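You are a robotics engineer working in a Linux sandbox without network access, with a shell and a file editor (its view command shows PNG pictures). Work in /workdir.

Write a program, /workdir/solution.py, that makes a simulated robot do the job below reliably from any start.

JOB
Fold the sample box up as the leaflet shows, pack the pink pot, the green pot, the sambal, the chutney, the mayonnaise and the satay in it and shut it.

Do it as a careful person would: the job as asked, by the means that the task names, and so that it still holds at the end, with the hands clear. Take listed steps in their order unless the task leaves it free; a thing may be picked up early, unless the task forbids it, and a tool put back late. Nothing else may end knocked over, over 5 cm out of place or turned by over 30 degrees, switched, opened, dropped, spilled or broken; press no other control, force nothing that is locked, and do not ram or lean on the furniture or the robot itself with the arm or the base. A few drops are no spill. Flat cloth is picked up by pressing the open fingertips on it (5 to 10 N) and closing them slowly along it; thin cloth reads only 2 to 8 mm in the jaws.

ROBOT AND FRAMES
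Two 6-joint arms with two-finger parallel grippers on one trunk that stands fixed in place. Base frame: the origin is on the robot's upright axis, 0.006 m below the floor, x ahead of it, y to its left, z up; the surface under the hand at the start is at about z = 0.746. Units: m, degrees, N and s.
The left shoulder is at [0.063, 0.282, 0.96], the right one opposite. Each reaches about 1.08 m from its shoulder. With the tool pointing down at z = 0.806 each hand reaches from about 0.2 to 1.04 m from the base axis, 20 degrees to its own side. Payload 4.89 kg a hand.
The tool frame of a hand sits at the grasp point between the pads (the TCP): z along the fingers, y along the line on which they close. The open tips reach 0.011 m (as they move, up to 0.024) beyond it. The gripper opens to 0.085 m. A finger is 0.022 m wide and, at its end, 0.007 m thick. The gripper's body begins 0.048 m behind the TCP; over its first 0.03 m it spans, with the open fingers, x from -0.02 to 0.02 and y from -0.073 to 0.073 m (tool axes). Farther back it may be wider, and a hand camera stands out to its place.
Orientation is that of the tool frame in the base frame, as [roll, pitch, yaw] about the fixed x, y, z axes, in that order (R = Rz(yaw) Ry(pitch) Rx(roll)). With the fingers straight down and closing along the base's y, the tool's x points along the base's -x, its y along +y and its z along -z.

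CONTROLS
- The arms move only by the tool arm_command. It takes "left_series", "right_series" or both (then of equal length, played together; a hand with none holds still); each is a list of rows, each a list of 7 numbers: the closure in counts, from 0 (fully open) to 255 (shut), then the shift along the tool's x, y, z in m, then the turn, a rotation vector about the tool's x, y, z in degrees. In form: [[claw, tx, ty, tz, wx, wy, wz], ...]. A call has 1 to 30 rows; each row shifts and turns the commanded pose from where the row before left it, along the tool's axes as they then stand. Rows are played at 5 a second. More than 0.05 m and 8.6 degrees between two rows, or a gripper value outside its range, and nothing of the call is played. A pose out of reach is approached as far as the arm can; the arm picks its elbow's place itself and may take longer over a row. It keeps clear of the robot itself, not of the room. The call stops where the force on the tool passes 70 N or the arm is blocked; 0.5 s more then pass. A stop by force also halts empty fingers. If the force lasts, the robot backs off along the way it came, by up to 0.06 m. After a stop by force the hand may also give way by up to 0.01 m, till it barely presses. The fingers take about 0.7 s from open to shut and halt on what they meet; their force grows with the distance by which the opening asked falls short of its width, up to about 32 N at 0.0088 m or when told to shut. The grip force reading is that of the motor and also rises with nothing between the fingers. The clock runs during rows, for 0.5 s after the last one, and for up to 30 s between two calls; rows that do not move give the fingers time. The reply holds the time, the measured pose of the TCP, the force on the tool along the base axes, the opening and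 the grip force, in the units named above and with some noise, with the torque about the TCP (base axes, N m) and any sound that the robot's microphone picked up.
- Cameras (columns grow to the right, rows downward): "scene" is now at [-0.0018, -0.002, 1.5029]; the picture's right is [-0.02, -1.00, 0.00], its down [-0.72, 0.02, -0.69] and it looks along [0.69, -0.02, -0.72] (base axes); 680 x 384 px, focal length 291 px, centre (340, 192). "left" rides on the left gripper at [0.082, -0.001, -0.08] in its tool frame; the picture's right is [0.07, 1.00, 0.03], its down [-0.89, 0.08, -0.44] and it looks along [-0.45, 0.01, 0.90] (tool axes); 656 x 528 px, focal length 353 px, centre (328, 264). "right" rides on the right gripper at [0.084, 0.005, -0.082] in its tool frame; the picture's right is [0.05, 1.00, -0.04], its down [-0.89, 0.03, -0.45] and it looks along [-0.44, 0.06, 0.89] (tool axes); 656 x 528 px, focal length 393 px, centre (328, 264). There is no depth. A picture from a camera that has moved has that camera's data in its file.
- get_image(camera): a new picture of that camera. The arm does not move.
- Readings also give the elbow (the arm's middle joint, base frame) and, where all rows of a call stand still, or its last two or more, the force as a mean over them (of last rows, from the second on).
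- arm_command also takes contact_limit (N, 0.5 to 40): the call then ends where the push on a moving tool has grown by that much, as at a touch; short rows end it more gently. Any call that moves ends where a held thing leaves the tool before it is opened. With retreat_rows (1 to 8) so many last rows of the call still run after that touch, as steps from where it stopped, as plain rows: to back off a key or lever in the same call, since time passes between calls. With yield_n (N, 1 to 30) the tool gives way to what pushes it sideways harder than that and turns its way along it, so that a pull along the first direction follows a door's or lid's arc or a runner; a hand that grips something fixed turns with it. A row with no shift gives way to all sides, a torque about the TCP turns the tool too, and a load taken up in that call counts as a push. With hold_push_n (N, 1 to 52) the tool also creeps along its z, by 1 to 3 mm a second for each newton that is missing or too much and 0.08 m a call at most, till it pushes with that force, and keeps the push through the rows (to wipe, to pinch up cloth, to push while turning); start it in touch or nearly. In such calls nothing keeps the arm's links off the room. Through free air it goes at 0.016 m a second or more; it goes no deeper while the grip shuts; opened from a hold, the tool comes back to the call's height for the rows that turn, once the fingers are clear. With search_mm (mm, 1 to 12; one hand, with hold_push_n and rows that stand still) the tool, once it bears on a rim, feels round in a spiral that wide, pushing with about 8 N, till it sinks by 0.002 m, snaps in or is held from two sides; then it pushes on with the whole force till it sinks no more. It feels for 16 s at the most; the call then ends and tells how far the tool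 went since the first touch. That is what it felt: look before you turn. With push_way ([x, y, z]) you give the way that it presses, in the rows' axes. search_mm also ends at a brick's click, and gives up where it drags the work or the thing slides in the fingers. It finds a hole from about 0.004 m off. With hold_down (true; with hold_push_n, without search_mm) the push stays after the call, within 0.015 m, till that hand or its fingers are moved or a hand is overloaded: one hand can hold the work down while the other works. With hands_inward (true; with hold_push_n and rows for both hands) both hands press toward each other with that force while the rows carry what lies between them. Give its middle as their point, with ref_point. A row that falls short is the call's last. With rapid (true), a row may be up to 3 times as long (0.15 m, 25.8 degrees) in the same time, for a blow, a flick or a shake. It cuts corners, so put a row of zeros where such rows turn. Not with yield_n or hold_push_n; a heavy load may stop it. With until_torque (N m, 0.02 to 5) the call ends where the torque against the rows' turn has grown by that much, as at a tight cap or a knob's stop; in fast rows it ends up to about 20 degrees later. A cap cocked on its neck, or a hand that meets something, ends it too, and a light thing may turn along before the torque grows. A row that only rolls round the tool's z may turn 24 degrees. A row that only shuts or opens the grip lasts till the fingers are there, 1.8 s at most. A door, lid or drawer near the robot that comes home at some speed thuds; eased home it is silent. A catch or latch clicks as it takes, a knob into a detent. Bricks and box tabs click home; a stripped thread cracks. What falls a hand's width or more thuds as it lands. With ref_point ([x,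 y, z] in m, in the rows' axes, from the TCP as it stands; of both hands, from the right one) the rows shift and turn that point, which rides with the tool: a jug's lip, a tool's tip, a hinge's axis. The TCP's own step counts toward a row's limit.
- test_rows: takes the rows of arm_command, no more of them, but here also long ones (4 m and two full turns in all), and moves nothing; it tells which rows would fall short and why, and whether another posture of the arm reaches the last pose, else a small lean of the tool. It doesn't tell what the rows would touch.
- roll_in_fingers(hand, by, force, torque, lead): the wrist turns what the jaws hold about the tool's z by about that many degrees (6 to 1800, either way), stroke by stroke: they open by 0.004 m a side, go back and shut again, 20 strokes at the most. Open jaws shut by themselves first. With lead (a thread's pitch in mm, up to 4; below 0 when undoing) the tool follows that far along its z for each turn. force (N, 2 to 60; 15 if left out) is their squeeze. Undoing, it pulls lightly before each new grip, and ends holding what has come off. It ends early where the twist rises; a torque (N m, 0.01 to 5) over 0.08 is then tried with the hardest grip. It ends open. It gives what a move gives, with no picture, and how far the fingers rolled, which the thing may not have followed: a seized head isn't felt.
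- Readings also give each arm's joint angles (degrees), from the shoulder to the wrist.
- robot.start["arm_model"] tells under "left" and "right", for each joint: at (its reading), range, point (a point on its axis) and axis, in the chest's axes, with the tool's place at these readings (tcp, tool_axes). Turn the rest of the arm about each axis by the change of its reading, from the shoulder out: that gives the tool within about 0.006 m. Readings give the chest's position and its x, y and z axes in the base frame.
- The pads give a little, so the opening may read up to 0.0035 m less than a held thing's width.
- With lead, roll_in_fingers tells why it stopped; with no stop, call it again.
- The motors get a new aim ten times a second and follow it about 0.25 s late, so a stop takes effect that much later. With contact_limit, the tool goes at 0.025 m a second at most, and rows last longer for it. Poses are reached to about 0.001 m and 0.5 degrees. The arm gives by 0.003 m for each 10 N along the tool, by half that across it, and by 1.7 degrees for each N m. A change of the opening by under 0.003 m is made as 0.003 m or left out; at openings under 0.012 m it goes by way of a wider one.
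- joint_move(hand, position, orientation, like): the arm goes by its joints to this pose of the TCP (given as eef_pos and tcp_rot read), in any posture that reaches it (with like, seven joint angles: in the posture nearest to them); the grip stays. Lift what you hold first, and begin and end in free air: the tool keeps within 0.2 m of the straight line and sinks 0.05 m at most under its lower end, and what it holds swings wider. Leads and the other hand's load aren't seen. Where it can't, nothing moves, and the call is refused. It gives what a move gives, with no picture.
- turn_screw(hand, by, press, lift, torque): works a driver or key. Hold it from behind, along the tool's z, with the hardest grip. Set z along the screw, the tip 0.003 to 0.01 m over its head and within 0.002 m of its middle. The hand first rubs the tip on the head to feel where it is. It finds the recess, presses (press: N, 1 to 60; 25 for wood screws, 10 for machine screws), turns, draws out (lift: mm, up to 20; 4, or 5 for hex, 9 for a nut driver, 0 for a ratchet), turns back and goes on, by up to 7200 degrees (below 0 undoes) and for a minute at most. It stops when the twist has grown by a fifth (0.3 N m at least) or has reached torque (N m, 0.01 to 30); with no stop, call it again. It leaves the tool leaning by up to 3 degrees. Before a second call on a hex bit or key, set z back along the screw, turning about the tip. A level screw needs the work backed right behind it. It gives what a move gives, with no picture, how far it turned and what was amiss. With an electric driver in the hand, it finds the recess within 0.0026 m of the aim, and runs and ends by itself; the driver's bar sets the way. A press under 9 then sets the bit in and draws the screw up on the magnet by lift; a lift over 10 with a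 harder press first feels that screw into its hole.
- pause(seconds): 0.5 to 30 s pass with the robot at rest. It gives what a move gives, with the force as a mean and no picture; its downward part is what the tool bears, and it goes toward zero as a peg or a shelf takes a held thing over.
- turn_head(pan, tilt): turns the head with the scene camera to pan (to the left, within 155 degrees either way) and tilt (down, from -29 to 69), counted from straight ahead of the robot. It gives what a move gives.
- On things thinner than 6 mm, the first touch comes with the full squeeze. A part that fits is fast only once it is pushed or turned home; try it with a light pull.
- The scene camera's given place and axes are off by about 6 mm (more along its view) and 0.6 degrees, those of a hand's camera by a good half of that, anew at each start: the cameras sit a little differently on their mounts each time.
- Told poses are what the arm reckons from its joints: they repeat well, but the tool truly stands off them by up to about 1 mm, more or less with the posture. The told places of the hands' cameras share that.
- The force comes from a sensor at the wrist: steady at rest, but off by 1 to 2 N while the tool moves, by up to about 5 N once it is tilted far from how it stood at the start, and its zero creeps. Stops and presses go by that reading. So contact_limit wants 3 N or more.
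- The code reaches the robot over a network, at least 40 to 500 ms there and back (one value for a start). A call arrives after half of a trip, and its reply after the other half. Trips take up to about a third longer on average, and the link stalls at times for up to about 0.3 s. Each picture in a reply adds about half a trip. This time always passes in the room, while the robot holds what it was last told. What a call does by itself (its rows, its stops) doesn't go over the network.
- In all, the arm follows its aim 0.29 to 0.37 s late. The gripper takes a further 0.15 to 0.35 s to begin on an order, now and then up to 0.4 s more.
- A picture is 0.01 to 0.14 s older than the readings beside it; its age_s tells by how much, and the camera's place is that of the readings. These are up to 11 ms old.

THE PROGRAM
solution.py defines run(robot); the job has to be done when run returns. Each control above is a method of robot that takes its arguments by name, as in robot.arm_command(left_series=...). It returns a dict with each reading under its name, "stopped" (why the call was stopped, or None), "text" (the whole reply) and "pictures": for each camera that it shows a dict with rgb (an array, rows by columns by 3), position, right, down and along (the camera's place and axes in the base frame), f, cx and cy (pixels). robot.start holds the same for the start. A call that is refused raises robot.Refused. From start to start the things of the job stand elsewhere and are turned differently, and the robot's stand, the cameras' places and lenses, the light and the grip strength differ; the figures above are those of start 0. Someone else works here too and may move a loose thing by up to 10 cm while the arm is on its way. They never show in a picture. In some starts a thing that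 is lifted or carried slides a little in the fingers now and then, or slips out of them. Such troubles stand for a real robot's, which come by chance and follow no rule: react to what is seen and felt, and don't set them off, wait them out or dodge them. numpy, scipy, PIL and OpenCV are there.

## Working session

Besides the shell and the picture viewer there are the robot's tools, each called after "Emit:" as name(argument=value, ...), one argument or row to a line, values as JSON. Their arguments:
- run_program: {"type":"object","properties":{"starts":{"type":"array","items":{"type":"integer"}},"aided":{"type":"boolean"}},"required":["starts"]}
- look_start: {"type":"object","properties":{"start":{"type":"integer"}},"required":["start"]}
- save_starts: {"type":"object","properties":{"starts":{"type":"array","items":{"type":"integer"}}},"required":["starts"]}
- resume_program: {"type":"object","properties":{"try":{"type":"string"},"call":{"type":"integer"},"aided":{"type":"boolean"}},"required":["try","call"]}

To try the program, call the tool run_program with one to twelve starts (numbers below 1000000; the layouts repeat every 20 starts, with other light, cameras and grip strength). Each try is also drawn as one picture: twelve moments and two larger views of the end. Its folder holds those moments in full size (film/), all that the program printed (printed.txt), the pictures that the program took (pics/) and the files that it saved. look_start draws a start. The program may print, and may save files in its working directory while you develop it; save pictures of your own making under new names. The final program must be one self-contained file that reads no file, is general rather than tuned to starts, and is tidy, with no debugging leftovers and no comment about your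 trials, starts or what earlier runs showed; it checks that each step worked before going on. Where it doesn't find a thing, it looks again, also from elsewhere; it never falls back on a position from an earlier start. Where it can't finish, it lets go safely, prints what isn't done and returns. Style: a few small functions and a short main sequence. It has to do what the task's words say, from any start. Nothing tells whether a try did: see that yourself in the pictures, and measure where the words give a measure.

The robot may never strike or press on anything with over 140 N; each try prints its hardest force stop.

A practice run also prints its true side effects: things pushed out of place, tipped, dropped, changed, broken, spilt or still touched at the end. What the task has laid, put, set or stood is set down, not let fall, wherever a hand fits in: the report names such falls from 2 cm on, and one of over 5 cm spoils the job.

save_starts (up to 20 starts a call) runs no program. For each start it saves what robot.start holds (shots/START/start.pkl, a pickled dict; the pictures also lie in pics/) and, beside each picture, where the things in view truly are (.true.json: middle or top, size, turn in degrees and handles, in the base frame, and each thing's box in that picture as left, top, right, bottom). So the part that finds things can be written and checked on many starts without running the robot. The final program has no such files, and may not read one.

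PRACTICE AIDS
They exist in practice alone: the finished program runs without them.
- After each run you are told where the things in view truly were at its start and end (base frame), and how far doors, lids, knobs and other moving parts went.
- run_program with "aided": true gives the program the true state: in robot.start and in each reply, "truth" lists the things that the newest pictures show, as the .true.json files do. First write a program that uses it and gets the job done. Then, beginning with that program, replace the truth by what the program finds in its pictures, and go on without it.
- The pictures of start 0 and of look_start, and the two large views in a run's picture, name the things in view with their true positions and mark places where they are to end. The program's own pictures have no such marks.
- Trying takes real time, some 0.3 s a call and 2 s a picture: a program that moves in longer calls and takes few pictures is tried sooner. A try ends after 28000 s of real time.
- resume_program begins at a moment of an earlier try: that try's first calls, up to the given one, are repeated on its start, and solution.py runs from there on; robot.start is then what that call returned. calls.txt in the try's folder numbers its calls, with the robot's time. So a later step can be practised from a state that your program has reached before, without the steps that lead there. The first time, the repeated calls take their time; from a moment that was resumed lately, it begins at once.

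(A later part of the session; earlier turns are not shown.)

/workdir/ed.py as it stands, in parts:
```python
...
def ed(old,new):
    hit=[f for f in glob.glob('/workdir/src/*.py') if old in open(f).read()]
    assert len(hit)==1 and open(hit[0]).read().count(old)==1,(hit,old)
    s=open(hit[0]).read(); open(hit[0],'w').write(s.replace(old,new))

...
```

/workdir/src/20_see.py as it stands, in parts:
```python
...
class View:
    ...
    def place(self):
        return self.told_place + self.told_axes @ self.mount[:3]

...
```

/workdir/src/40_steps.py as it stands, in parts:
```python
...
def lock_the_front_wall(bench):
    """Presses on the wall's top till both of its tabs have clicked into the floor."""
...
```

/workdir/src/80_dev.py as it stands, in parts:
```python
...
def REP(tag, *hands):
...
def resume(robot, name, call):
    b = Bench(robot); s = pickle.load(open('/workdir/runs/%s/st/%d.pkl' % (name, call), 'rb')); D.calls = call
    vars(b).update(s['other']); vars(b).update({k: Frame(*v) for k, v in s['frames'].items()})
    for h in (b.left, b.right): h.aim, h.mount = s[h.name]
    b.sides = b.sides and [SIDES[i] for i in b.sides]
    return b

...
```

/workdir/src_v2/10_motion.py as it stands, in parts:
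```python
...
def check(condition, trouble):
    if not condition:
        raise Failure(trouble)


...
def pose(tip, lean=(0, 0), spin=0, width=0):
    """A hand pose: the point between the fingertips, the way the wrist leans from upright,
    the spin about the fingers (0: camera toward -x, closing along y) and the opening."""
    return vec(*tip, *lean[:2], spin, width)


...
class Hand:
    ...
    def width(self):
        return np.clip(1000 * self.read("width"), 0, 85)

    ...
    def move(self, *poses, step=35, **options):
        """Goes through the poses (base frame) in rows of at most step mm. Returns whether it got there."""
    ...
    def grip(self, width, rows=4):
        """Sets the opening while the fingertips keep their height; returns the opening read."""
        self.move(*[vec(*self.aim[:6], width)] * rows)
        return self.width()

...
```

```bash
cd /workdir && cat src/30_fold.py
```

```text
# ---------------------------------------------------------------- the two hands at the box

class Bench:
    """The two hands and what is known of the things between them."""

    def __init__(self, robot):
        self.robot, self.left, self.right = robot, Hand(robot, "left"), Hand(robot, "right")
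        self.left.other, self.right.other = self.right, self.left
        self.box = self.leaflet = self.sides = None
        self.edges, self.headroom, self.head_error, self.packed = BLANK_EDGES, 110, np.zeros(3), 0

    def go(self, hand, *poses, **options):
        """Moves through poses given in the box frame."""
        hand.must(*map(self.box.place, poses), **options)

    def rise(self, hand, height):
        climb = (self.box.origin[2] if self.box else TABLE) + height - hand.aim[2]
        if climb > 1:
            hand.shift(climb * Z, step=20)

    def come_down(self, hand, p):
        """Goes to a pose in the box frame from straight above it, without bearing on anything."""
        self.rise(hand, self.headroom)
        self.go(hand, *[vec(*p[:2], max(z, p[2]), *p[3:]) for z in (self.headroom, 70, 70)])
        self.go(hand, p, step=5, contact_limit=12)

    def park(self, *hands):
        """Takes hands, the upper one first, out of the other's way and the head's view."""
        for hand in sorted(hands, key=lambda hand: -hand.aim[2]):
            self.rise(hand, self.headroom + 40)
            home = pose((430, hand.shoulder[1], 1050))
            if not np.allclose(hand.aim, home, atol=5):
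                hand.move(home)

    def survey(self):
        """The view from the head, set right by where the hand's camera found the blank."""
        self.park(self.left, self.right)
        view = View(self.robot.get_image(camera="scene")["pictures"]["scene"])
        view.told_place += self.head_error
        return view

    def follow(self, hand, y, distance=370, lean=None):
        """Looks where the box lies now, at this part of its length."""
        lean = lean or ((8, 0) if hand is self.left else (0, -12))
        self.rise(hand, self.headroom)
        for farther in (0, 70, 0, 140):
            self.go(hand, gaze((0, y, 0), distance + farther, lean))
            view, last = hand.look(), self.box
            box = fit_box([view], last, self.edges)
            if not box or np.linalg.norm(box.origin - last.origin) > 12:
                rough = spot_box(view, self.edges, last.origin, 140, last.yaw + np.arange(-44, 45, 2))
                box = fit_box([view], rough, self.edges)
            self.box = box or last
            if box and np.linalg.norm(box.origin - last.origin) < 25:
                return view
        raise Failure("the box is lost from sight")

    def watch(self):
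        """Looks at the folded box with the left hand, from where it is not in the right one's way."""
        return self.follow(self.left, 0, 480, (0, 32))

    def is_at(self, hand, p):
        off = hand.measured() - self.box.place(p)
        return np.hypot(*off[:2]) < 8 and off[2] < 20

    def press(self, hand, p, force=38):
        """Presses down with this force and eases off the sideways push that the arm's give adds."""
        self.come_down(hand, p + pose(22 * Z))
        self.go(hand, p, step=4)
        for _ in range(2):
            hand.shift(np.clip(0.4 * (hand.read("wrist_force") - force * Z), -8, 8), step=3)
        REP("hold", hand)  #DEV

    def hold(self, hand, p, y):
        """Presses the box to the table with one hand, then looks at it with the other."""
        if not self.is_at(hand, p):
            self.park(hand.other)
            self.press(hand, p)
            self.follow(hand.other, y)
            check(self.is_at(hand, p), "the box moved under the hand")

    def let_go(self):
        """Sets down what is carried, opens what is pinched and takes both hands away."""
        for hand in (self.left, self.right):
            if hand.loaded:
                hand.shift(-70 * Z, step=4, contact_limit=4)
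            hand.loaded = False
            if hand.width() > hand.aim[6] + 1.5:
                hand.grip(min(85, hand.width() + 14))
        self.park(self.left, self.right)


def pressing(y, lean, x=0):
    """Shut fingers that press on flat card, with the camera on their low side."""
    return pose((x, y, -8), lean, np.degrees(np.arctan2(-lean[1], -lean[0])))


ON_THE_FLOOR = pressing(50, 28 * Y)


def make_room(frame, outline, leaflet, pots, gap):
    """Shifts a frame away from the leaflet and to the left of the pots till the outline clears them."""
    middle, half = (outline.max(0) + outline.min(0)) / 2, np.ptp(outline, axis=0) / 2 + POT_RADIUS + gap
    while True:
        if leaflet.from_base(frame.to_base(outline))[:, 0].max() > -10 - gap:
            frame.origin -= turn(leaflet.yaw * Z) @ (3 * X)
        elif (abs(frame.from_base(pots) - middle) < half)[:, :2].all(1).any():
            frame.origin += 3 * Y
        else:
            return frame


def slide_box(bench, hand, grip, outline):
    """Pinches a wall and slides the box by it to where both hands reach all round it."""
    pots = pots_on_table(bench)
    bench.follow(hand, 60)
    bench.come_down(hand, grip)
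    check(hand.grip(0, 7) > 1.5, "the fingers missed the wall")
    start, outline = bench.box, outline[:, :3]
    goal = make_room(Frame((575, 110, start.origin[2]), 4), outline, bench.leaflet, pots, 50)
    frames = [make_room(Frame(start.origin + s * (goal.origin - start.origin), start.yaw + s * (goal.yaw - start.yaw)),
                        outline, bench.leaflet, pots, 15) for s in np.linspace(0, 1, 13)]
    hand.move(*[frame.place(vec(*grip[:6], 0)) for frame in frames], step=6)
    bench.box = min(frames, key=lambda frame: np.linalg.norm((frame.place(grip) - hand.aim)[:6]))
    REP("carried %s" % goal.origin, hand)  #DEV
    hand.grip(50)
    bench.follow(hand, 60)
    check(np.linalg.norm(bench.box.origin - goal.origin) < 15 and abs(bench.box.yaw - goal.yaw) < 4,
          "the box did not follow the hand")


# ---------------------------------------------------------------- folding

class Panel:
    """A panel that lies flat at first: a point of its crease, the way to its free edge, how far that is
    and how far it runs to both sides."""

    def __init__(self, crease, outward, length, span):
        self.crease, self.outward, self.length, self.span = vec(*crease, 0), outward, length, span

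    def point(self, angle, radius):
        """A point of its outer face when it is folded up by this angle."""
        return self.crease + (radius * cos(angle) + 1.5 * sin(angle)) * self.outward \
            + (1.5 + radius * sin(angle) - 1.5 * cos(angle)) * Z

    def edge(self, angle):
        """The points of its free edge with their outward normal."""
        along = abs(np.cross(Z, self.outward))
        return np.array([[*self.point(angle, self.length) + s * along, *self.outward] for s in range(*self.span, 3)])

    def pad(self, out, height, lean):
        """The open hand astride the free edge, with its outer pad so far out from the crease and so high."""
        return self.pad_at(self.crease + out * self.outward + height * Z, lean)

    def pad_at(self, point, lean):
        return pad_pose(point, self.outward, lean * self.outward, -90 * abs(self.outward[0]), 55)


SIDES = [Panel((101.5 * s, 20), s * X, 43.2, (-95, 55)) for s in (-1, 1)]
WINGS = [Panel((97.3 * s, 218), s * X, 35.4, (-45, 38)) for s in (-1, 1)]
FLAP = Panel((0, 277.8), Y, 34.3, (-75, 75))
FRONT = Panel((0, -81.5), -Y, 91.8, (-36, 36))
ROLL = Panel((0, -115), -Y, 58.3, (-36, 36))
TRAY = Panel((0, 81.5), -Y, 164.5, (-80, 80))


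def prise(bench, hand, panel, force):
    """Lifts a flat panel by the friction of a pad on its cut edge, so far that it stays off the table."""
    edge, push = panel.length, 8
    bench.come_down(hand, panel.pad(edge + 6, 8, 7))
    bench.go(hand, panel.pad(edge + 6, -1, 7), panel.pad(edge - push, -1, 7), step=3)
    push += np.clip((force - hand.read("wrist_force") @ turn(bench.box.yaw * Z) @ panel.outward) / 1.5, 0, 6)
    bench.go(hand, panel.pad(edge - push, -1, 7), step=3)
    REP(" pushed", hand)  #DEV
    arc = [panel.pad(edge * cos(a) - push - a / 20, edge * sin(a) - 1, 7 + a / 4) for a in range(4, 53, 4)]
    bench.go(hand, *arc, step=4)
    REP(" lifted", hand)  #DEV
    bench.go(hand, panel.pad(edge + 6, 0.7 * edge, 20), panel.pad(edge + 6, 2, 20), step=8)


def overfold(bench, hand, panel, over):
    """Goes under a raised panel and pushes it over to this angle, from which it springs back."""
    edge, radius = panel.length, panel.length - 10
    under = [panel.pad(edge - 4, 2, 20), panel.pad(0.8 * edge, 0.29 * edge, 20), panel.pad_at(panel.point(35, radius), 20)]
    arc = [panel.pad_at(panel.point(a, radius), np.clip(42 - 0.4 * a, 8, 20)) for a in np.linspace(50, over, 9)]
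    bench.go(hand, *under, *arc, step=5)
    hand.wait(8)
    REP(" over %d" % over, hand)  #DEV
    bench.go(hand, *arc[::-1], step=7)


def fold_up(bench, panel, over, least):
    """Folds a panel with the left hand, harder each time, till it rests at the least angle; returns its angle."""
    for force in (15, 18, 21):
        prise(bench, bench.left, panel, force)
        overfold(bench, bench.left, panel, over)
        view = bench.follow(bench.left, np.clip(panel.crease[1] - 25, 50, 240))
        angle = panel_angle(view, bench.box, panel)
        REP("seen at %d" % angle)  #DEV
        if angle >= least:
            return angle
        if angle > 55:
            over = min(over + (least + 4 - angle) / 0.6, 175)
    raise Failure("the card does not stay up")


def fold_ear(bench, hand, panel, end, over):
    """Sweeps an ear of a standing side inward with the shut fingers, so far that it stays there."""
    def behind(angle):
        along = cos(angle) * end * Y - sin(angle) * panel.outward
        back = sin(angle) * end * Y + cos(angle) * panel.outward
        point = 105 * panel.outward + vec(0, 78 * end, 20) + 35 * along + (1.5 + abs(back) @ (12, 11, 0)) * back
        return pose(point, 8 * end * Y, -90 * end)

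    bench.come_down(hand, behind(-18))
    bench.go(hand, *map(behind, np.linspace(0, over, 11)), step=8)
    hand.wait(4)
    bench.go(hand, *map(behind, np.linspace(over, 55, 6)), step=12)
    view = bench.follow(hand, 10 + 50 * end)
    REP("ear seen at %d" % ear_angle(view, bench.box, panel, end))  #DEV
    check(ear_angle(view, bench.box, panel, end) > 62, "the ear does not stay folded in")


def seat_front_wall(bench, x=0):
    above = pose((x, -77, 56))
    bench.come_down(bench.right, above)
    bench.go(bench.right, *[pose((x, -76, 30))] * 8, step=3)
    REP("seat", bench.right)  #DEV
    bench.go(bench.right, above, step=6)


def lid_point(wall, lid, along, out=1.5):
    """A point so far along the lid and out from it, with the back wall and the lid folded by these angles."""
    angle = wall + lid
    return vec(0, 81.5 + 43 * cos(wall) + along * cos(angle) + out * sin(angle),
               1.5 + 43 * sin(wall) + along * sin(angle) - out * cos(angle))


def behind_lid(wall, lid, along=105):
    """The shut fingers against the lid's outside: with their tips, or with their flank under its edge."""
    p = pose(lid_point(wall, lid, along), 30 * Y, -90)
    if wall + lid < 60:
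        p[:3] = lid_point(wall, lid, 154.5) + (154.5 - along) * tool_axes(p)[:, 2]
    return p + pose(11 * tool_axes(p)[:, 0])


def on_front_wall(lean, height=-7):
    """The shut fingers on the front wall's top, with their flank flush with its inside."""
    return pose((0, -83 + 2.5 * cos(lean), 46 + 2.5 * sin(lean) + height), -lean * Y, 90)


# ---------------------------------------------------------------- packing

SLOTS = np.array([(x, y, 3 + POT_HEIGHT) for x, y in ((60, 34), (0, 34), (60, -32), (-60, 34), (0, -32), (-60, -32))])
OPEN_HAND = np.array([(i * x, j * y, -up) for i in (-1, 0, 1) for j in (-1, 1)
                      for x, y, up in ((11, 40, 0), (11, 47, 18), (11, 47, 33), (15, 58, 55), (20, 68, 80), (35, 45, 120))])


def pots_on_table(bench):
    return find_pots(bench.survey(), vec(700, -50, bench.box.origin[2]), 450)


def round_pot(top, lean, spin, width):
    """The fingers on both sides of a pot's lid. They lean toward the camera, which lets the arm reach farther."""
    p = pose(top - 2 * Z, -lean * vec(cos(spin), sin(spin)), spin, width)
    return p + pose(14 * tool_axes(p)[:, 2])


def best_grasp(bench, pot, others):
    """The lean and spin within reach that keep the open hand clearest of other pots, the box and the leaflet."""
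    leaflet = bench.leaflet.to_base([(0.57 * z, y, z) for z in range(0, 150, 10) for y in range(-210, 211, 10)])
    walls = np.vstack([leaflet, bench.box.to_base(RIM_EDGES[:, :3])])

    def merit(grasp):
        p = round_pot(pot, *grasp, 66)
        hand, wrist = p[:3] + OPEN_HAND @ tool_axes(p).T, p[:3] - 235 * tool_axes(p)[:, 2]
        room = min(cdist(hand, walls).min(), cdist(hand, others).min(initial=99) - POT_RADIUS, 18)
        stretch = max(0, np.linalg.norm((wrist - bench.right.shoulder)[:2]) - 900)
        return room - stretch - 0.3 * grasp[0] - 0.02 * abs(grasp[1] - 45)

    return max(((lean, spin) for lean in range(0, 36, 7) for spin in range(-45, 135, 15)), key=merit)


def next_pot(bench):
    """A pot that is not yet set in its place: one that fell in the box, else the farthest on the table."""
    def loose(pots):
        return pots[cdist(bench.box.from_base(pots), SLOTS[:bench.packed]).min(1, initial=99) > 25]

    pots = loose(pots_in_box(bench))
    if not len(pots):
        pots = loose(pots_on_table(bench))
    for x, y in ((500, -100), (800, -100), (800, -330), (500, -330), (450, 120), (760, 120)):
        if not len(pots):
            spot = vec(x, y, bench.box.origin[2])
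            bench.right.move(gaze(spot, 380, (0, -10)))
            pots = loose(find_pots(bench.right.look(), spot, 250))
    check(len(pots), "a pot is nowhere to be seen")
    return max(pots, key=lambda pot: np.linalg.norm(pot - bench.right.shoulder))


def pots_in_box(bench):
    pots = find_pots(bench.watch(), bench.box.origin + 3 * Z, 110)
    return pots[(abs(bench.box.from_base(pots)[:, :2]) < (90, 70)).all(1)]


def pick_up(bench, pot):
    """Closes in on a pot till it is seen between the fingers, then grips it lightly. Returns the lean."""
    hand, floor = bench.right, pot[2] - POT_HEIGHT
    for _ in range(3):
        bench.rise(hand, 110)
        hand.move(gaze(pot, 290, (-12, -8), 30))
        pots = find_pots(hand.look(), vec(*pot[:2], floor), 160)
        pots = pots[cdist(bench.box.from_base(pots), SLOTS[:bench.packed]).min(1, initial=99) > 25]
        check(len(pots), "a pot is gone from its place")
        pots = pots[np.argsort(np.linalg.norm(pots - pot, axis=1))]
        pot, grasp = pots[0], best_grasp(bench, pots[0], pots[1:])
        hand.must(round_pot(pot + 100 * Z, *grasp, 66), round_pot(pot + 45 * Z, *grasp, 66))
        near = find_pots(hand.look(), vec(*pot[:2], floor), 12)
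        REP("hover %s %s %s" % (grasp, pot, near - pot), hand)  #DEV
        if len(near):
            break
    check(len(near), "a pot is not under the hand")
    hand.must(round_pot(near[0] + 25 * Z, *grasp, 66), round_pot(near[0], *grasp, 66), step=5, contact_limit=6)
    for width in np.arange(51, 36, -3.2):
        hand.loaded = hand.grip(width) > width + 0.5 and hand.read("grip_force") > 14
        if hand.loaded:
            REP(" grip %d %.1f" % (width, hand.read("grip_force")), hand)  #DEV
            return grasp[0]
    raise Failure("the fingers missed a pot")


def set_in_box(bench, lean):
    """Carries the pot just over the box's wall and lowers it till the floor bears it."""
    hand = bench.right
    bench.watch()
    place = round_pot(SLOTS[bench.packed], lean, 45, hand.aim[6])
    above = bench.box.place(place + pose(52 * Z))
    hand.must(vec(*hand.aim[:2], above[2], *hand.aim[3:]), step=10)
    hand.must(above, step=18)
    hand.move(bench.box.place(place - pose(3 * Z)), step=4, contact_limit=4)
    REP("down", hand)  #DEV
    check(hand.loaded and above[2] - hand.aim[2] > 36, "a pot did not get down to the box's floor")
    hand.loaded = False
    hand.grip(hand.width() + 9)
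    bench.park(hand)
    pots = bench.box.from_base(pots_in_box(bench))
    check(cdist(pots, SLOTS[[bench.packed]]).min(initial=99) < 15, "a pot does not stand in its place")
    bench.packed += 1
```

```bash
cd /workdir && cat src/40_steps.py; cat src/80_dev.py; cat src/9*; cat mk.sh lg.sh sm.sh ed.py
```

```text
# ---------------------------------------------------------------- the steps of the job

def calibrate(bench, hand, lean):
    """Finds the box and the true seat of the hand's camera together, from several views."""
    views = []
    for y, distance, spin in ((60, 400, 0), (0, 320, 65), (0, 320, -65), (140, 280, 0)):
        hand.move(gaze(bench.box.to_base(y * Y), distance, lean, spin + bench.box.yaw / 2))
        views.append(hand.look())
    hand.mount[:] = 0
    bench.box = spot_box(views[0], bench.edges, bench.box.origin, 140, bench.box.yaw + np.arange(-44, 45, 2))
    box = fit_box(views, bench.box, bench.edges, calibrate=True)
    check(box, "the views of the blank do not agree")
    bench.box = box


def find_the_blank(bench):
    """Finds the flat blank from the head, then the table's height by touch, then the blank exactly."""
    hand, scene = bench.left, bench.survey()
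    for pan in (15, -15, 0):
        bench.box = fit_box([scene], spot_box(scene, BLANK_EDGES, vec(600, 150, TABLE), 400, range(-100, 260, 3)), BLANK_EDGES)
        if bench.box and find_leaflet(scene, TABLE):
            break
        bench.robot.turn_head(pan=pan, tilt=50)
        scene = bench.survey()
    else:
        raise Failure("the blank and its leaflet are nowhere to be seen")
    bench.go(hand, pose(120 * Z, width=55))
    bench.go(hand, pose(25 * Z, width=55), step=15)
    check(not hand.shift(-50 * Z, step=3, contact_limit=4), "the fingers did not meet the blank")
    bench.box.origin[2] = hand.measured()[2] - 3
    bench.rise(hand, 120)
    calibrate(bench, hand, (0, 0))
    scene = bench.survey()
    seen = fit_box([scene], bench.box, BLANK_EDGES) or bench.box
    bench.head_error += bench.box.origin - seen.origin
    scene.told_place += bench.box.origin - seen.origin
    bench.leaflet = find_leaflet(scene, bench.box.origin[2])
    bench.sides = SIDES if bench.box.yaw < 55 else SIDES[::-1]
    REP("found %s" % bench.head_error)  #DEV
    check(bench.leaflet, "the leaflet is lost from sight")


def fold_up_a_side(bench, which):
    side, lean = bench.sides[which], turn(-bench.box.yaw * Z) @ (-28 * Y)
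    toward = max(0, lean @ side.outward)
    bench.hold(bench.right, pressing(-12 - toward, lean, -(10 + toward) * side.outward[0]), 60)
    bench.edges = np.vstack([FRONT_EDGES, LID_EDGES])
    fold_up(bench, side, 150, 68)


def slide_the_blank_clear(bench):
    side = bench.sides[0]
    grip = pose(side.crease + 2 * side.outward + 14 * Z, 8 * side.outward, -90, 40)
    slide_box(bench, bench.left, grip, BLANK_EDGES)


def sight_in_the_right_hand(bench):
    bench.park(bench.left)
    calibrate(bench, bench.right, (0, -15))


def fold_in_a_back_ear(bench, side):
    bench.hold(bench.right, pressing(-55, -28 * Y), 60)
    fold_ear(bench, bench.left, side, 1, 162)


def fold_in_a_front_ear(bench, side):
    bench.hold(bench.left, ON_THE_FLOOR, -40)
    fold_ear(bench, bench.right, side, -1, 145)


def crease_the_front_wall(bench):
    hand = bench.right
    bench.hold(bench.left, ON_THE_FLOOR, -30)
    prise(bench, hand, ROLL, 15)
    under = [FRONT.pad(91.5 * cos(a) - s * sin(20), 91.5 * sin(a) - s * cos(20), 20)
             for a, s in ((20, 12), (35, 18), (50, 25), (70, 30), (80, 30), (50, 25), (30, 15))]
    bench.go(hand, FRONT.pad(87, 3, 20), *under, step=8)
    bench.go(hand, pose((0, -150, 110), width=55), gaze((0, -100, 0), 330, (0, -12)))
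    angle = panel_angle(hand.look(), bench.box, ROLL)
    REP("front up %d" % angle, hand)  #DEV
    check(angle > 25, "the front wall lies flat again")
    bench.edges = LID_EDGES


def roll_the_front_wall(bench):
    """Lays the wall over the ears, squares the sides so that the ears lie in it, and pinches it shut round them."""
    left, right = bench.left, bench.right
    bench.hold(left, ON_THE_FLOOR, 60)
    bench.come_down(right, pose((0, -170, 40)))
    bench.go(right, *[pose((0, y, z)) for y, z in ((-135, 45), (-115, 58), (-95, 63), (-80, 68), (-65, 64), (-55, 56),
                                                   (-50, 49))], step=6)
    REP("roof", right)  #DEV
    for panel in SIDES:
        astride = pose(106 * panel.outward + (0, 25, 18), 25 * Y, -90, 45)
        bench.come_down(left, astride)
        bench.go(left, *[pose(101 * panel.outward + (0, 25, 18), 25 * Y - 2 * panel.outward, -90)] * 10)
        REP("ratchet", left)  #DEV
        bench.go(left, *[astride] * 4)
    bench.follow(left, 170, lean=(8, 15))
    bench.press(left, ON_THE_FLOOR)
    pads = ((-65, -50, 49), (-85, -50, 49), (-105, -50, 49), (-105, -50, 36), (-86, -51, 32), (-85, -54, 18),
            (-84, -57, 14), (-84, -64, 16), (-83, -68, 21), (-83, -73, 23))
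    for outer, inner, z in pads:
        right.move(*[bench.box.place(pose((0, (outer + inner) / 2, z), width=inner - outer))] * 3, step=4)
    for lean in (0, -6) * 4:  # rocking lifts the tabs where they catch on the floor
        right.move(*[bench.box.place(pose((0, -79, 23), lean * Y))] * 15, step=4)
        thickness = right.width()
        REP("shut", right)  #DEV
        if thickness < 12:
            break
    right.grip(56)
    check(4 < thickness < 12, "the front wall is not rolled over the ears")


def lock_the_front_wall(bench):
    """Presses on the wall's top till both of its tabs have clicked into the floor."""
    bench.hold(bench.left, ON_THE_FLOOR, 60)
    for x in (0, -55, 55):
        seat_front_wall(bench, x)
        if bench.right.clicks >= 2:
            bench.edges = np.vstack([RIM_EDGES, LID_EDGES])
            return
    raise Failure("the front wall's tabs did not click home")


def slide_the_box_nearer(bench):
    slide_box(bench, bench.right, pose((0, -78.5, 26), width=40), bench.edges)


def fold_the_back_wall(bench):
    """Holds the back wall down and tips the tray up to it, which leaves the lid flat on the table."""
    def against(angle, push=5):
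        return pose(TRAY.point(angle + 2, TRAY.length - push) - 11 * Y, (angle - 90) / 9 * Y, 90)

    hand = bench.right
    bench.hold(bench.left, pressing(100, 33 * Y), 0)
    bench.come_down(hand, against(0, -12))
    bench.edges, bench.headroom = LID_EDGES, 190
    bench.go(hand, against(0), step=4)
    bench.go(hand, *map(against, range(3, 94, 6)), step=10)
    hand.wait(8)
    REP("tipped", hand, bench.left)  #DEV
    bench.go(hand, *map(against, range(87, 38, -6)), against(39, -25), step=10)
    bench.go(hand, gaze((0, 0, 0), 440, (0, -12)))
    angle = panel_angle(hand.look(), bench.box, TRAY)
    REP("tray seen at %d" % angle)  #DEV
    check(angle > 28, "the back wall is not folded")


def fold_up_a_lid_flap(bench, panel, over, least):
    bench.edges = bench.edges[(bench.edges[:, :3] - panel.crease) @ panel.outward < 0]
    bench.hold(bench.right, pressing(182, -24 * Y), 220)
    angle = fold_up(bench, panel, over, least)
    bench.edges = np.vstack([bench.edges, panel.edge(angle)])


def set_the_box_on_its_floor(bench):
    """Lifts the lid by its front flap, which lowers the tray."""
    hand = bench.left
    bench.park(bench.left, bench.right)
    bench.follow(hand, 200)
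    lift = [pose(lid_point(a, 0, 157, -16), (10 - a) * Y) for a in range(0, 45, 4)]
    bench.come_down(hand, vec(*lift[0][:6], 40))
    check(hand.grip(0, 7) > 1.5, "the fingers missed the lid's flap")
    bench.edges = RIM_EDGES
    bench.go(hand, *lift, step=10)
    REP("lift", hand)  #DEV
    hand.grip(40)
    hand.shift(-50 * tool_axes(hand.aim)[:, 2])


def press_the_front_wall_home(bench):
    """Tipping the tray may have shaken the tabs loose."""
    bench.watch()
    seat_front_wall(bench)
    bench.park(bench.right)


def pack_a_pot(bench):
    set_in_box(bench, pick_up(bench, next_pot(bench)))


def count_the_pots(bench):
    check(len(pots_in_box(bench)) == len(SLOTS), "not all the pots stand in the box")
    REP("counted")  #DEV


def lid_angle(bench):
    """How far the lid is folded down, by its far edge as seen from the side."""
    bench.go(bench.left, gaze((0, 0, 45), 330, (-25, 0)))
    lines = [[lid_point(90, a, along) + 99 * X for along in range(70, 150, 3)] for a in range(60, 93)]
    return 60 + outline_match(bench.left.look(), bench.box, lines, X)


def shut_the_lid(bench):
    """Pushes the lid down while the right hand holds the box and steers the flap in behind the front wall."""
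    left, right, bench.headroom = bench.left, bench.right, 220
    bench.park(left)
    bench.follow(right, -20)
    bench.press(right, on_front_wall(30), 15)
    bench.watch()
    check(bench.is_at(right, on_front_wall(30)), "the box moved under the hand")
    bench.come_down(left, behind_lid(25, 0, 138) + pose(25 * Y))
    bench.go(left, *[behind_lid(wall, 0, np.interp(wall, (60, 90), (138, 105))) for wall in range(25, 91, 5)], step=12)
    REP("up", left)  #DEV
    bench.go(left, *[behind_lid(90, a) for a in range(2, 66, 7)], step=8, contact_limit=25)
    REP("lid 69", left)  #DEV
    bench.go(right, *map(on_front_wall, range(25, -1, -5)), step=3)
    right.look(); REP("horn", right)  #DEV
    bench.go(left, *[behind_lid(90, a) for a in (69, 73, 77, 81)], step=4, contact_limit=25)
    right.look(); REP("lid 81", left)  #DEV
    bench.go(right, on_front_wall(0, 4), on_front_wall(0, 8) - pose(45 * Y), step=6)
    bench.go(left, *[behind_lid(90, a) for a in (85, 89, 92)], step=3)
    right.look(); REP("lid down", left)  #DEV
    bench.headroom = 110
    seat_front_wall(bench)
    bench.park(right)
    left.shift(30 * Z, step=4)
    bench.rise(left, 150)
    left.wait(5)
    angle = lid_angle(bench)
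    REP("lid seen at %d" % angle)  #DEV
    check(angle >= 88, "the lid does not stay shut")


STEPS = [(find_the_blank,), (fold_up_a_side, 0), (slide_the_blank_clear,), (sight_in_the_right_hand,), (fold_up_a_side, 1),
         *[(fold_in_a_back_ear, side) for side in SIDES], *[(fold_in_a_front_ear, side) for side in SIDES],
         (crease_the_front_wall,), (roll_the_front_wall,), (lock_the_front_wall,), (slide_the_box_nearer,),
         (fold_the_back_wall,), (fold_up_a_lid_flap, FLAP, 146, 72), *[(fold_up_a_lid_flap, wing, 160, 88) for wing in WINGS],
         (set_the_box_on_its_floor,), (press_the_front_wall_home,),
         *[(pack_a_pot,)] * len(SLOTS), (count_the_pots,), (shut_the_lid,)]


def carry_out(bench, step, *what):
    """Tries a step a few times, letting go after each failure. Returns whether it worked."""
    for _ in range(4):
        try:
            step(bench, *what)
            REP("== " + step.__name__)  #DEV
            return True
        except (Failure, bench.robot.Refused) as trouble:
            print(f"{step.__name__.replace('_', ' ')}: {trouble}")
            bench.box and REP("FAIL %s: %s" % (step.__name__, str(trouble)[:150]), bench.left, bench.right)  #DEV
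            if D.once: return False  #DEV
            bench.let_go()
    return False


def run(robot):
    bench = Bench(robot)
    for done, step in enumerate(STEPS):
        if not carry_out(bench, *step):
            print("Not done:", ", ".join(rest[0].__name__.replace("_", " ") for rest in STEPS[done:]))
            break
    bench.let_go()
    END()  #DEV


import pickle, os
np.set_printoptions(precision=1, suppress=True, linewidth=200)
POTS = ('pink pot', 'green pot', 'sambal', 'chutney', 'mayonnaise', 'satay')
class D: verbose = False; once = False; last = {}; bench = None; calls = 0; truth = []; heard = []; log = None
def LOG(*a):
    D.log = D.log or open('log.txt', 'w')
    print(*[np.round(x, 2).tolist() if isinstance(x, np.ndarray) else x for x in a], file=D.log, flush=True)
def state():
    b = D.bench
    return dict(box=b.box and (b.box.origin.copy(), b.box.yaw), other={k: [SIDES.index(x) for x in v] if k == 'sides' else v for k, v in vars(b).items() if isinstance(v, (np.ndarray, float, int, list))},
                frames={k: (v.origin.copy(), v.yaw) for k, v in vars(b).items() if isinstance(v, Frame)},
                **{h.name: (h.aim.copy(), h.mount.copy()) for h in (b.left, b.right)})
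def REP(tag, *hands):
    b = D.bench; o = ''
    for k in sorted(D.truth, key=lambda k: k['name']):
        if k['name'] in POTS:
            c = 1000 * vec(*k['centre'])
            if np.linalg.norm(c - D.last.setdefault(k['name'], c)) > 1.5: o += ' %s%s t%s' % (k['name'][:3], b.box.from_base(c).round(), k['tilt']); D.last[k['name']] = c
        if 'now' in k and abs(k['now'] - D.last.get(k['name'], 0)) > 1.2: D.last[k['name']] = k['now']; o += ' %s=%.0f' % (''.join(w[0] for w in k['name'].split()[2:]).upper(), k['now'])
        if k['name'] == 'sample box': o += ' e%s' % vec(*b.box.from_base(1000 * vec(*k['centre']))[:2], k['yaw'] - b.box.yaw).round().astype(int) + (' TILT%s' % k['tilt'] if k['tilt'] else '')
    LOG(D.calls, tag, ' '.join('%s%s w%.1f F%s' % (h.name[0], b.box.from_base(h.measured()[:3]).round().astype(int), h.measured()[6], (h.read('wrist_force') @ turn(b.box.yaw * Z)).round().astype(int)) for h in hands), o, *D.heard)
    D.heard = []; os.makedirs('st', exist_ok=True); pickle.dump(state(), open('st/%d.pkl' % D.calls, 'wb'))
def END():
    LOG('END', ' '.join('%s=%.0f' % (''.join(w[0] for w in k.split()[2:]).upper(), v) for k, v in sorted(D.last.items()) if k not in POTS), *[D.bench.box.from_base(D.last[k]).round() for k in POTS if k in D.last])
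class Spy:
    def __init__(s, r): s.r = r; s.start = r.start; s.Refused = r.Refused
    def __getattr__(s, n):
        def f(**k):
            r = getattr(s.r, n)(**k); D.calls += 1; D.truth = r.get('truth') or D.truth
            D.heard += [l[:200] for l in r['text'].split('\n') if l.strip() and n != 'get_image' and not l.startswith(('left_', 'right_', 'chest', 'head', 'time_s', 'left joint', 'right joint')) and 'as much as was asked' not in l and 'mean' not in l and 'stops so far' not in l]
            if D.verbose and n != 'get_image':
                b = D.bench; LOG('   .', D.calls, *['%s%s w%.1f F%s' % (h[0], b.box.from_base(1000 * vec(*r[h + '_eef_pos'])).round(1), 1000 * r[h + '_width'], vec(*r[h + '_wrist_force']).round()) for h in ('left', 'right')], str(r['stopped'] or '')[:70])
            if n == 'get_image':
                os.makedirs('st', exist_ok=True); pickle.dump((r['pictures'][k['camera']], r.get('truth'), state()), open('st/p%03d_%s.pkl' % (D.calls, k['camera']), 'wb'))
            return r
        return f
_init = Bench.__init__
def _new(self, robot):
    D.bench = self; _init(self, Spy(robot))
Bench.__init__ = _new
def resume(robot, name, call):
    b = Bench(robot); s = pickle.load(open('/workdir/runs/%s/st/%d.pkl' % (name, call), 'rb')); D.calls = call
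    vars(b).update(s['other']); vars(b).update({k: Frame(*v) for k, v in s['frames'].items()})
    for h in (b.left, b.right): h.aim, h.mount = s[h.name]
    b.sides = b.sides and [SIDES[i] for i in b.sides]
    return b

def rest(b, first, once=True, skip=0):
    D.once = once
    for step in STEPS[[s[0] for s in STEPS].index(first) + skip:]:
        if not carry_out(b, *step): break
    else: b.let_go()

#!/bin/bash
cat /workdir/src/[1-8]*.py - > /workdir/solution.py; python3 -m pyflakes /workdir/solution.py 2>/dev/null; python3 /workdir/solution.py
#!/bin/bash
for d in /workdir/runs/$1*; do echo == $d; grep -v '^   fit' $d/log.txt | tr -s ' ' | sed 's/\[ /[/g' | sed -E "s/ (${HIDE:-XXX})=-?[0-9]+//g" | cut -c1-230 | tail -${2:-100}; done
#!/bin/bash
for d in /workdir/runs/$1*; do echo == $d; grep -av '^   fit' $d/log.txt | tr -s ' ' | sed 's/\[ /[/g' > /tmp/l.txt
echo seen $(grep -aoE '(seen at|front up) [0-9]+' /tmp/l.txt | awk '{print $3}') grips $(grep -aE '^[0-9]+ grip' /tmp/l.txt | awk '{printf "%d ", $4}')
grep -aE 'FAIL|END|reach|passed its|blocked|thud|touch' /tmp/l.txt | cut -c1-330; done
import glob
def ed(old,new):
    hit=[f for f in glob.glob('/workdir/src/*.py') if old in open(f).read()]
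    assert len(hit)==1 and open(hit[0]).read().count(old)==1,(hit,old)
    s=open(hit[0]).read(); open(hit[0],'w').write(s.replace(old,new))

def between(a,b,new):
    for f in glob.glob('/workdir/src/*.py'):
        s=open(f).read()
        if a in s:
            i=s.index(a); j=s.index(b,i); open(f,'w').write(s[:i]+new+s[j:]); return
    raise Exception(a)cat: 'src/9*': No such file or directory
```

```bash
cd /workdir && for s in 1 2 6 7; do ./lg.sh 050_start$s 400 | grep -aE -A22 'front up' | head -32; done; grep -n -A22 'def roll_the' src_v2/*.py | tail -25; cat dev.py
```

```text
137 front up 53 r[-8 -146 211] w61.2 F[1 0 0] e[1 0 0]
137 == crease_the_front_wall e[1 0 0]
140 roof r[0 -50 51] w0.0 F[-1 0 6] e[1 0 0] FW=91 IW=9 LFE=107 RFE=109 WT=70
144 ratchet l[-100 26 18] w2.9 F[2 -1 1] e[1 0 0] LFE=90 LS=92 RFE=108 RS=85 WT=74
149 ratchet l[102 26 19] w2.9 F[3 0 0] e[1 0 0] LS=88 RFE=90 RS=92 WT=76
158 hold l[1 51 7] w0.0 F[-1 1 39] e[-1 -1 0] FW=90 IW=8
171 shut r[0 -77 22] w13.7 F[0 4 -3] e[0 -2 0] TILT2 BW=2 IW=97 WT=74 stopped in row 6 (right hand): the held thing left the tool; the commanded pose is now the measured one
172 shut r[-1 -79 17] w11.3 F[2 5 -11] e[-1 -2 0] BW=0 IW=109 WT=68
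173 == roll_the_front_wall e[-1 -2 0] FW=82 IW=68 WT=64
177 seat r[0 -74 44] w0.0 F[-3 1 25] e[-1 -2 0] FW=55 LFE=88 RFE=88 WT=55
182 seat r[-55 -74 44] w0.0 F[-5 0 27] e[-1 -2 0] IW=69 LS=90
187 seat r[55 -74 44] w0.0 F[-4 1 23] e[-1 -2 0] RS=90
188 FAIL lock_the_front_wall: the front wall's tabs did not click home l[1 49 7] w0.0 F[0 -3 44] r[55 -78 55] w0.0 F[0 0 -1] e[-1 -2 0] FW=52 IW=61 RFE=84 RS=85
197 hold l[0 50 7] w0.0 F[0 -2 39] e[-2 -2 0] LS=85
202 seat r[1 -75 44] w0.0 F[-5 1 26] e[0 -1 0] FW=54 IW=68 RFE=88
207 seat r[-55 -75 44] w0.0 F[-5 0 28] e[0 -1 0] LS=90
212 seat r[55 -75 44] w0.0 F[-4 -1 26] e[0 -1 0] RS=90
213 FAIL lock_the_front_wall: the front wall's tabs did not click home l[3 51 7] w0.0 F[0 -2 39] r[55 -78 55] w0.0 F[0 0 -1] e[0 -1 0] FW=52 IW=61 RFE=84 RS=86
222 hold l[1 49 7] w0.0 F[-2 1 41] e[0 -1 0] LS=85
227 seat r[1 -76 44] w0.0 F[-5 -1 27] e[0 -2 0] FW=54 IW=67 RFE=88 WT=56
232 seat r[-54 -75 44] w0.0 F[-5 -1 29] e[0 -2 0] LS=90
237 seat r[56 -76 44] w0.0 F[-4 0 26] e[0 -2 0] RS=90
238 FAIL lock_the_front_wall: the front wall's tabs did not click home l[1 49 7] w0.0 F[0 0 41] r[56 -79 54] w0.0 F[-1 0 -1] e[0 -2 0] FW=52 IW=61 RFE=84 RS=86
137 front up 50 r[-8 -146 211] w60.3 F[0 0 0] e[0 1 0]
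137 == crease_the_front_wall e[0 1 0]
140 roof r[0 -49 52] w0.0 F[1 1 8] e[0 0 0] FW=81 IW=11 LFE=105 RFE=107 WT=81
144 ratchet l[-101 25 17] w3.0 F[-1 -1 0] e[0 -1 0] LFE=89 LS=92 RFE=108 RS=85 WT=84
149 ratchet l[101 26 17] w3.0 F[0 1 0] e[0 -1 1] IW=9 LS=87 RFE=89 RS=92 WT=86
158 hold l[0 50 7] w0.0 F[1 0 38] e[-1 -1 0] FW=79 IW=8 WT=88
169 shut r[-1 -78 21] w13.7 F[0 3 -2] e[-1 -1 -1] TILT1 FW=89 IW=96 WT=74
170 shut r[0 -80 20] w10.7 F[-1 7 -6] e[-1 -2 0] IW=110 WT=68
171 == roll_the_front_wall e[-1 -2 0] FW=83 IW=68 WT=64
175 seat r[0 -75 45] w0.0 F[-5 -1 27] e[-1 -2 0] FW=54 WT=55
180 seat r[-56 -75 45] w0.0 F[-6 -1 29] e[-1 -2 0] LS=90
185 seat r[55 -75 45] w0.0 F[-4 -1 30] e[-1 -2 0] RS=90
186 FAIL lock_the_front_wall: the front wall's tabs did not click home l[0 50 7] w0.0 F[-1 -2 39] r[55 -78 55] w0.0 F[0 0 0] e[-1 -2 0] FW=51 IW=61 RFE=84 RS=85
195 hold l[0 50 7] w0.0 F[-1 -3 39] e[-2 -1 0] LS=85
200 seat r[0 -75 45] w0.0 F[-6 0 32] e[0 -2 0] FW=54 IW=70 RFE=90
205 seat r[-55 -75 45] w0.0 F[-6 -2 33] e[0 -2 0] LFE=91 LS=90
210 seat r[55 -75 45] w0.0 F[-5 0 31] e[0 -2 0] RFE=89 RS=90
211 FAIL lock_the_front_wall: the front wall's tabs did not click home l[2 50 7] w0.0 F[-1 0 39] r[55 -78 53] w0.0 F[0 0 0] e[0 -2 0] FW=51 IW=61 RFE=84 RS=84
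220 hold l[0 51 7] w0.0 F[1 0 36] e[-3 -2 0] LS=84
225 seat r[0 -75 45] w0.0 F[-7 -1 36] e[-1 -1 0] FW=54 IW=70 LFE=90 RFE=90
230 seat r[-55 -76 44] w0.0 F[-7 -3 38] e[-1 -1 0] LS=90
235 seat r[55 -76 45] w0.0 F[-7 -2 35] e[-1 -1 0] RS=90
236 FAIL lock_the_front_wall: the front wall's tabs did not click home l[2 51 7] w0.0 F[0 0 36] r[54 -79 51] w0.0 F[0 0 0] e[-1 -1 0] FW=51 IW=61 RFE=84 RS=85
137 front up 54 r[-11 -145 212] w60.0 F[0 -1 -2] e[0 0 1]
137 == crease_the_front_wall e[0 0 1]
140 roof r[-1 -51 52] w0.0 F[0 -5 8] e[0 0 1] FW=92 IW=11 LFE=108 RFE=111 WT=67
144 ratchet l[-100 26 17] w2.9 F[-3 2 0] e[1 1 0] IW=10 LFE=104 LS=92 WT=74
149 ratchet l[102 28 17] w3.2 F[-2 2 0] e[1 1 1] FW=91 IW=9 LFE=90 LS=90 RFE=90 RS=92 WT=77
158 hold l[2 52 8] w0.0 F[-3 0 40] e[0 -1 0]
169 shut r[-2 -75 20] w18.8 F[2 10 -6] e[-1 -2 0] TILT1 FW=88 IW=70 WT=91
170 shut r[-2 -78 20] w14.8 F[2 3 -5] e[-1 -2 0] TILT1 IW=93 WT=76
171 shut r[-2 -78 22] w14.1 F[2 3 -4] e[-1 -2 0] TILT1 BW=1 IW=96 WT=74
172 shut r[-2 -79 18] w10.8 F[2 2 -9] e[-1 -2 0] BW=0 IW=108 WT=70
173 == roll_the_front_wall e[-1 -2 0] FW=83 IW=68 WT=65
177 seat r[-1 -72 44] w0.0 F[-6 4 31] e[0 -2 0] FW=59 IW=72 WT=51
182 seat r[-57 -73 45] w0.0 F[-7 3 31] e[0 -2 0] FW=57 IW=74 LFE=88 WT=49
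187 seat r[54 -73 45] w0.0 F[-6 4 30] e[0 -2 0] RFE=88 RS=90
188 FAIL lock_the_front_wall: the front wall's tabs did not click home l[3 51 7] w0.0 F[-2 -2 41] r[53 -77 55] w0.0 F[0 0 0] e[0 -2 0] FW=52 IW=61 RFE=83 RS=84 WT=52
197 hold l[2 52 8] w0.0 F[0 -1 38] e[0 -2 0] LS=84
202 seat r[-1 -72 44] w0.0 F[-8 4 32] e[0 -2 0] FW=57 IW=74 RFE=89 WT=49
207 seat r[-56 -73 44] w0.0 F[-9 3 34] e[0 -2 0] LS=90
212 seat r[54 -73 44] w0.0 F[-7 3 30] e[0 -2 0] IW=73 RS=90 WT=51
213 FAIL lock_the_front_wall: the front wall's tabs did not click home l[3 52 8] w0.0 F[0 -1 38] r[54 -77 54] w0.0 F[0 0 0] e[0 -2 0] FW=52 IW=61 RFE=83 RS=84 WT=53
222 hold l[2 52 8] w0.0 F[2 -2 38] e[0 -2 0] LS=84
227 seat r[-1 -72 45] w0.0 F[-8 4 32] e[0 -2 0] FW=57 IW=75 RFE=88 WT=48
232 seat r[-56 -73 45] w0.0 F[-9 4 35] e[0 -2 0] LS=90
137 front up 56 r[-9 -145 211] w61.2 F[1 0 0] e[-1 0 0] FW=18
137 == crease_the_front_wall e[-1 0 0]
140 roof r[0 -52 53] w0.0 F[-2 -7 11] e[-1 0 0] FW=93 IW=19 LFE=107 RFE=109 WT=59
144 ratchet l[-100 27 18] w2.9 F[-3 4 0] e[0 1 0] FW=91 IW=17 LFE=100 LS=92 RS=84 WT=69
149 ratchet l[102 27 18] w2.9 F[0 1 2] e[0 1 0] IW=16 LFE=90 LS=91 RFE=90 RS=92 WT=72
158 hold l[1 53 7] w0.0 F[2 -1 37] e[-1 0 0]
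169 shut r[0 -80 19] w9.1 F[5 4 -6] e[-2 -1 0] TILT1 IW=110
170 == roll_the_front_wall e[-2 -1 0] FW=90 IW=104 WT=75
174 seat r[1 -76 45] w0.0 F[-6 -3 33] e[-2 -1 0] IW=89 WT=90 heard: click, click
175 == lock_the_front_wall e[-2 -1 0]
186 carried [575. 173. 733.9] r[0 -78 24] w9.6 F[0 0 0] e[0 1 0] IW=90 LS=89 RS=89
190 == slide_the_box_nearer e[0 0 0]
196 hold l[1 102 8] w0.0 F[0 1 38] e[0 0 0]
204 tipped r[0 80 166] w0.0 F[-1 -5 12] l[1 103 8] w0.0 F[0 2 37] e[0 85 0] TILT92 BW=92 LBE=114 RBE=114
207 tray seen at 40 e[0 19 0] TILT39 BW=39 LBE=87 RBE=88
207 == fold_the_back_wall e[0 19 0] TILT39
214 hold r[1 182 7] w0.0 F[-1 -1 37] e[0 19 0] TILT39
220 pushed l[1 283 4] w55.9 F[-2 18 2] e[0 17 0] TILT39
221 lifted l[1 268 39] w55.7 F[-4 12 11] e[0 17 0] TILT39 LF=58
224 over 146 l[2 235 23] w55.2 F[0 5 7] e[0 17 0] TILT39 LF=131
228 seen at 79 e[-1 18 0] TILT39 LF=77
228 == fold_up_a_lid_flap e[-1 18 0] TILT39
232 pushed l[-104 220 3] w55.7 F[-20 0 13] e[-1 18 0] TILT39
src_v2/40_steps.py:84:def roll_the_front_wall(bench):
src_v2/40_steps.py-85-    """Lays the wall over the ears, squares the sides so that the ears lie in it, and pinches it shut round them."""
src_v2/40_steps.py-86-    left, right = bench.left, bench.right
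src_v2/40_steps.py-87-    bench.hold(left, pressing(50, 28 * Y), 60)
src_v2/40_steps.py-88-    bench.come_down(right, pose((0, -170, 40)), 110)
src_v2/40_steps.py-89-    bench.go(right, *[pose((0, y, z)) for y, z in ((-135, 45), (-115, 58), (-95, 63), (-80, 68), (-65, 64), (-55, 56),
src_v2/40_steps.py-90-                                                   (-50, 49))], step=6)
src_v2/40_steps.py-91-    REP("roof", right)  #DEV
src_v2/40_steps.py-92-    for panel in SIDES:
src_v2/40_steps.py-93-        astride = pose(106 * panel.outward + (0, 25, 18), 25 * Y, -90, 45)
src_v2/40_steps.py-94-        bench.come_down(left, astride)
src_v2/40_steps.py-95-        bench.go(left, *[pose(101 * panel.outward + (0, 25, 18), 25 * Y - 2 * panel.outward, -90)] * 10)
src_v2/40_steps.py-96-        REP("ratchet", left)  #DEV
src_v2/40_steps.py-97-        bench.go(left, *[astride] * 4)
src_v2/40_steps.py-98-    bench.follow(left, 170, lean=(8, 15))
src_v2/40_steps.py-99-    bench.press(left, pressing(60, 28 * Y))
src_v2/40_steps.py-100-    pads = ((-65, -50, 49), (-85, -50, 49), (-105, -50, 49), (-105, -50, 36), (-86, -51, 32), (-85, -54, 18),
src_v2/40_steps.py-101-            (-84, -57, 15), (-84, -64, 15), (-83, -72, 16), (-79, -79, 17))
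src_v2/40_steps.py-102-    for outer, inner, z in pads:
src_v2/40_steps.py-103-        right.move(*[bench.box.place(pose((0, (outer + inner) / 2, z), width=inner - outer))] * 3, step=4)
src_v2/40_steps.py-104-    thickness = right.grip(0, 20)
src_v2/40_steps.py-105-    REP("shut", right)  #DEV
src_v2/40_steps.py-106-    right.grip(56)
import glob,json,numpy as np
from PIL import Image
exec(''.join(open(f).read() for f in sorted(glob.glob('/workdir/src/[1-8]*.py'))))
np.set_printoptions(precision=2,suppress=True,linewidth=200)
def pic(f):
    c=json.load(open(f[:-4]+'.json')); c['rgb']=np.array(Image.open(f).convert('RGB')); return c
def truth(f): return {k['name']:k for k in json.load(open(f[:-4]+'.true.json'))['things']}
def save(ims,cols,out='/workdir/v/a.png'):
    ims=[np.nan_to_num(i).clip(0,255).astype('uint8') for i in ims]; ims+=[ims[0]*0]*(-len(ims)%cols)
    Image.fromarray(np.vstack([np.hstack(ims[i:i+cols]) for i in range(0,len(ims),cols)])).save(out)
import types,sys
def LOG(*a): print(*[np.round(x, 2).tolist() if isinstance(x, np.ndarray) else x for x in a])
np.set_printoptions(precision=2)
def shot(run,n):
    f=glob.glob('/workdir/runs/%s*/st/p%03d_*.pkl'%(run,n))[0]; p,t,s=pickle.load(open(f,'rb')); cam=f[:-4].split('_')[-1]
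    v=View(p,types.SimpleNamespace(mount=s[cam][1]) if cam in s else None)
    return v,s['box'] and Frame(*s['box']),{k['name']:k for k in t or []}
def sheet(run,ns,cols=3,scale=1):
    ims=[]
    for n in ns:
        im=np.zeros((528,680,3),'uint8'); r=shot(run,n)[0].rgb; im[:r.shape[0],:r.shape[1]]=r
        im=cv2.resize(im,None,fx=scale,fy=scale,interpolation=cv2.INTER_AREA); cv2.putText(im,str(n),(3,15),0,.5,(255,255,0)); ims.append(im)
    save(ims,cols)

def tbox(t):
    k=t['sample box']; return Frame((*(1000*vec(*k['centre'][:2])),1000*k['centre'][2]-1.6),k['yaw'])
def draw(v,pts,im=None,col=(0,255,0)):
    im=v.rgb.copy() if im is None else im
    for u in v.project(pts): cv2.circle(im,tuple(np.rint(u*16).astype(int).tolist()),8,col,-1,cv2.LINE_8,4)
    return im
def nums(run): return sorted(int(os.path.basename(f)[1:].split('_')[0]) for f in glob.glob('/workdir/runs/%s*/st/p*_*.pkl'%run))
```

```bash
cd /workdir && python3 - <<'E'
from ed import ed, between
ed("""        if thickness < 12:
            break
    right.grip(56)
    check(4 < thickness < 12, "the front wall is not rolled over the ears")""","""        if thickness < 9.9:
            break
    right.move(*[bench.box.place(pose((0, -79, 16), 5 * Y))] * 6, step=4)
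    REP("sheared", right)  #DEV
    right.grip(56)
    check(4 < thickness < 12, "the front wall is not rolled over the ears")""")
E
./mk.sh <<'E'
def run(robot):
    b=resume(robot,"050_start6",158)
    right=b.right; bench=b
    pads = ((-65, -50, 49), (-85, -50, 49), (-105, -50, 49), (-105, -50, 36), (-86, -51, 32), (-85, -54, 18),
            (-84, -57, 14), (-84, -64, 16), (-83, -68, 21), (-83, -73, 23))
    for outer, inner, z in pads:
        right.move(*[bench.box.place(pose((0, (outer + inner) / 2, z), width=inner - outer))] * 3, step=4)
        REP("pad", right)
    for lean in (0, -6) * 4:  # rocking lifts the tabs where they catch on the floor
        right.move(*[bench.box.place(pose((0, -79, 23), lean * Y))] * 15, step=4)
        thickness = right.width()
        REP("shut", right)  #DEV
        if thickness < 9.9:
            break
    for lean in (0, 4, 8, 0):
        right.move(*[bench.box.place(pose((0, -79, 16), lean * Y))] * 6, step=4)
        REP("sheared", right)  #DEV
    right.grip(56)
    REP("open", right)
    lock_the_front_wall(b)
E
```

```text
(no output)
```

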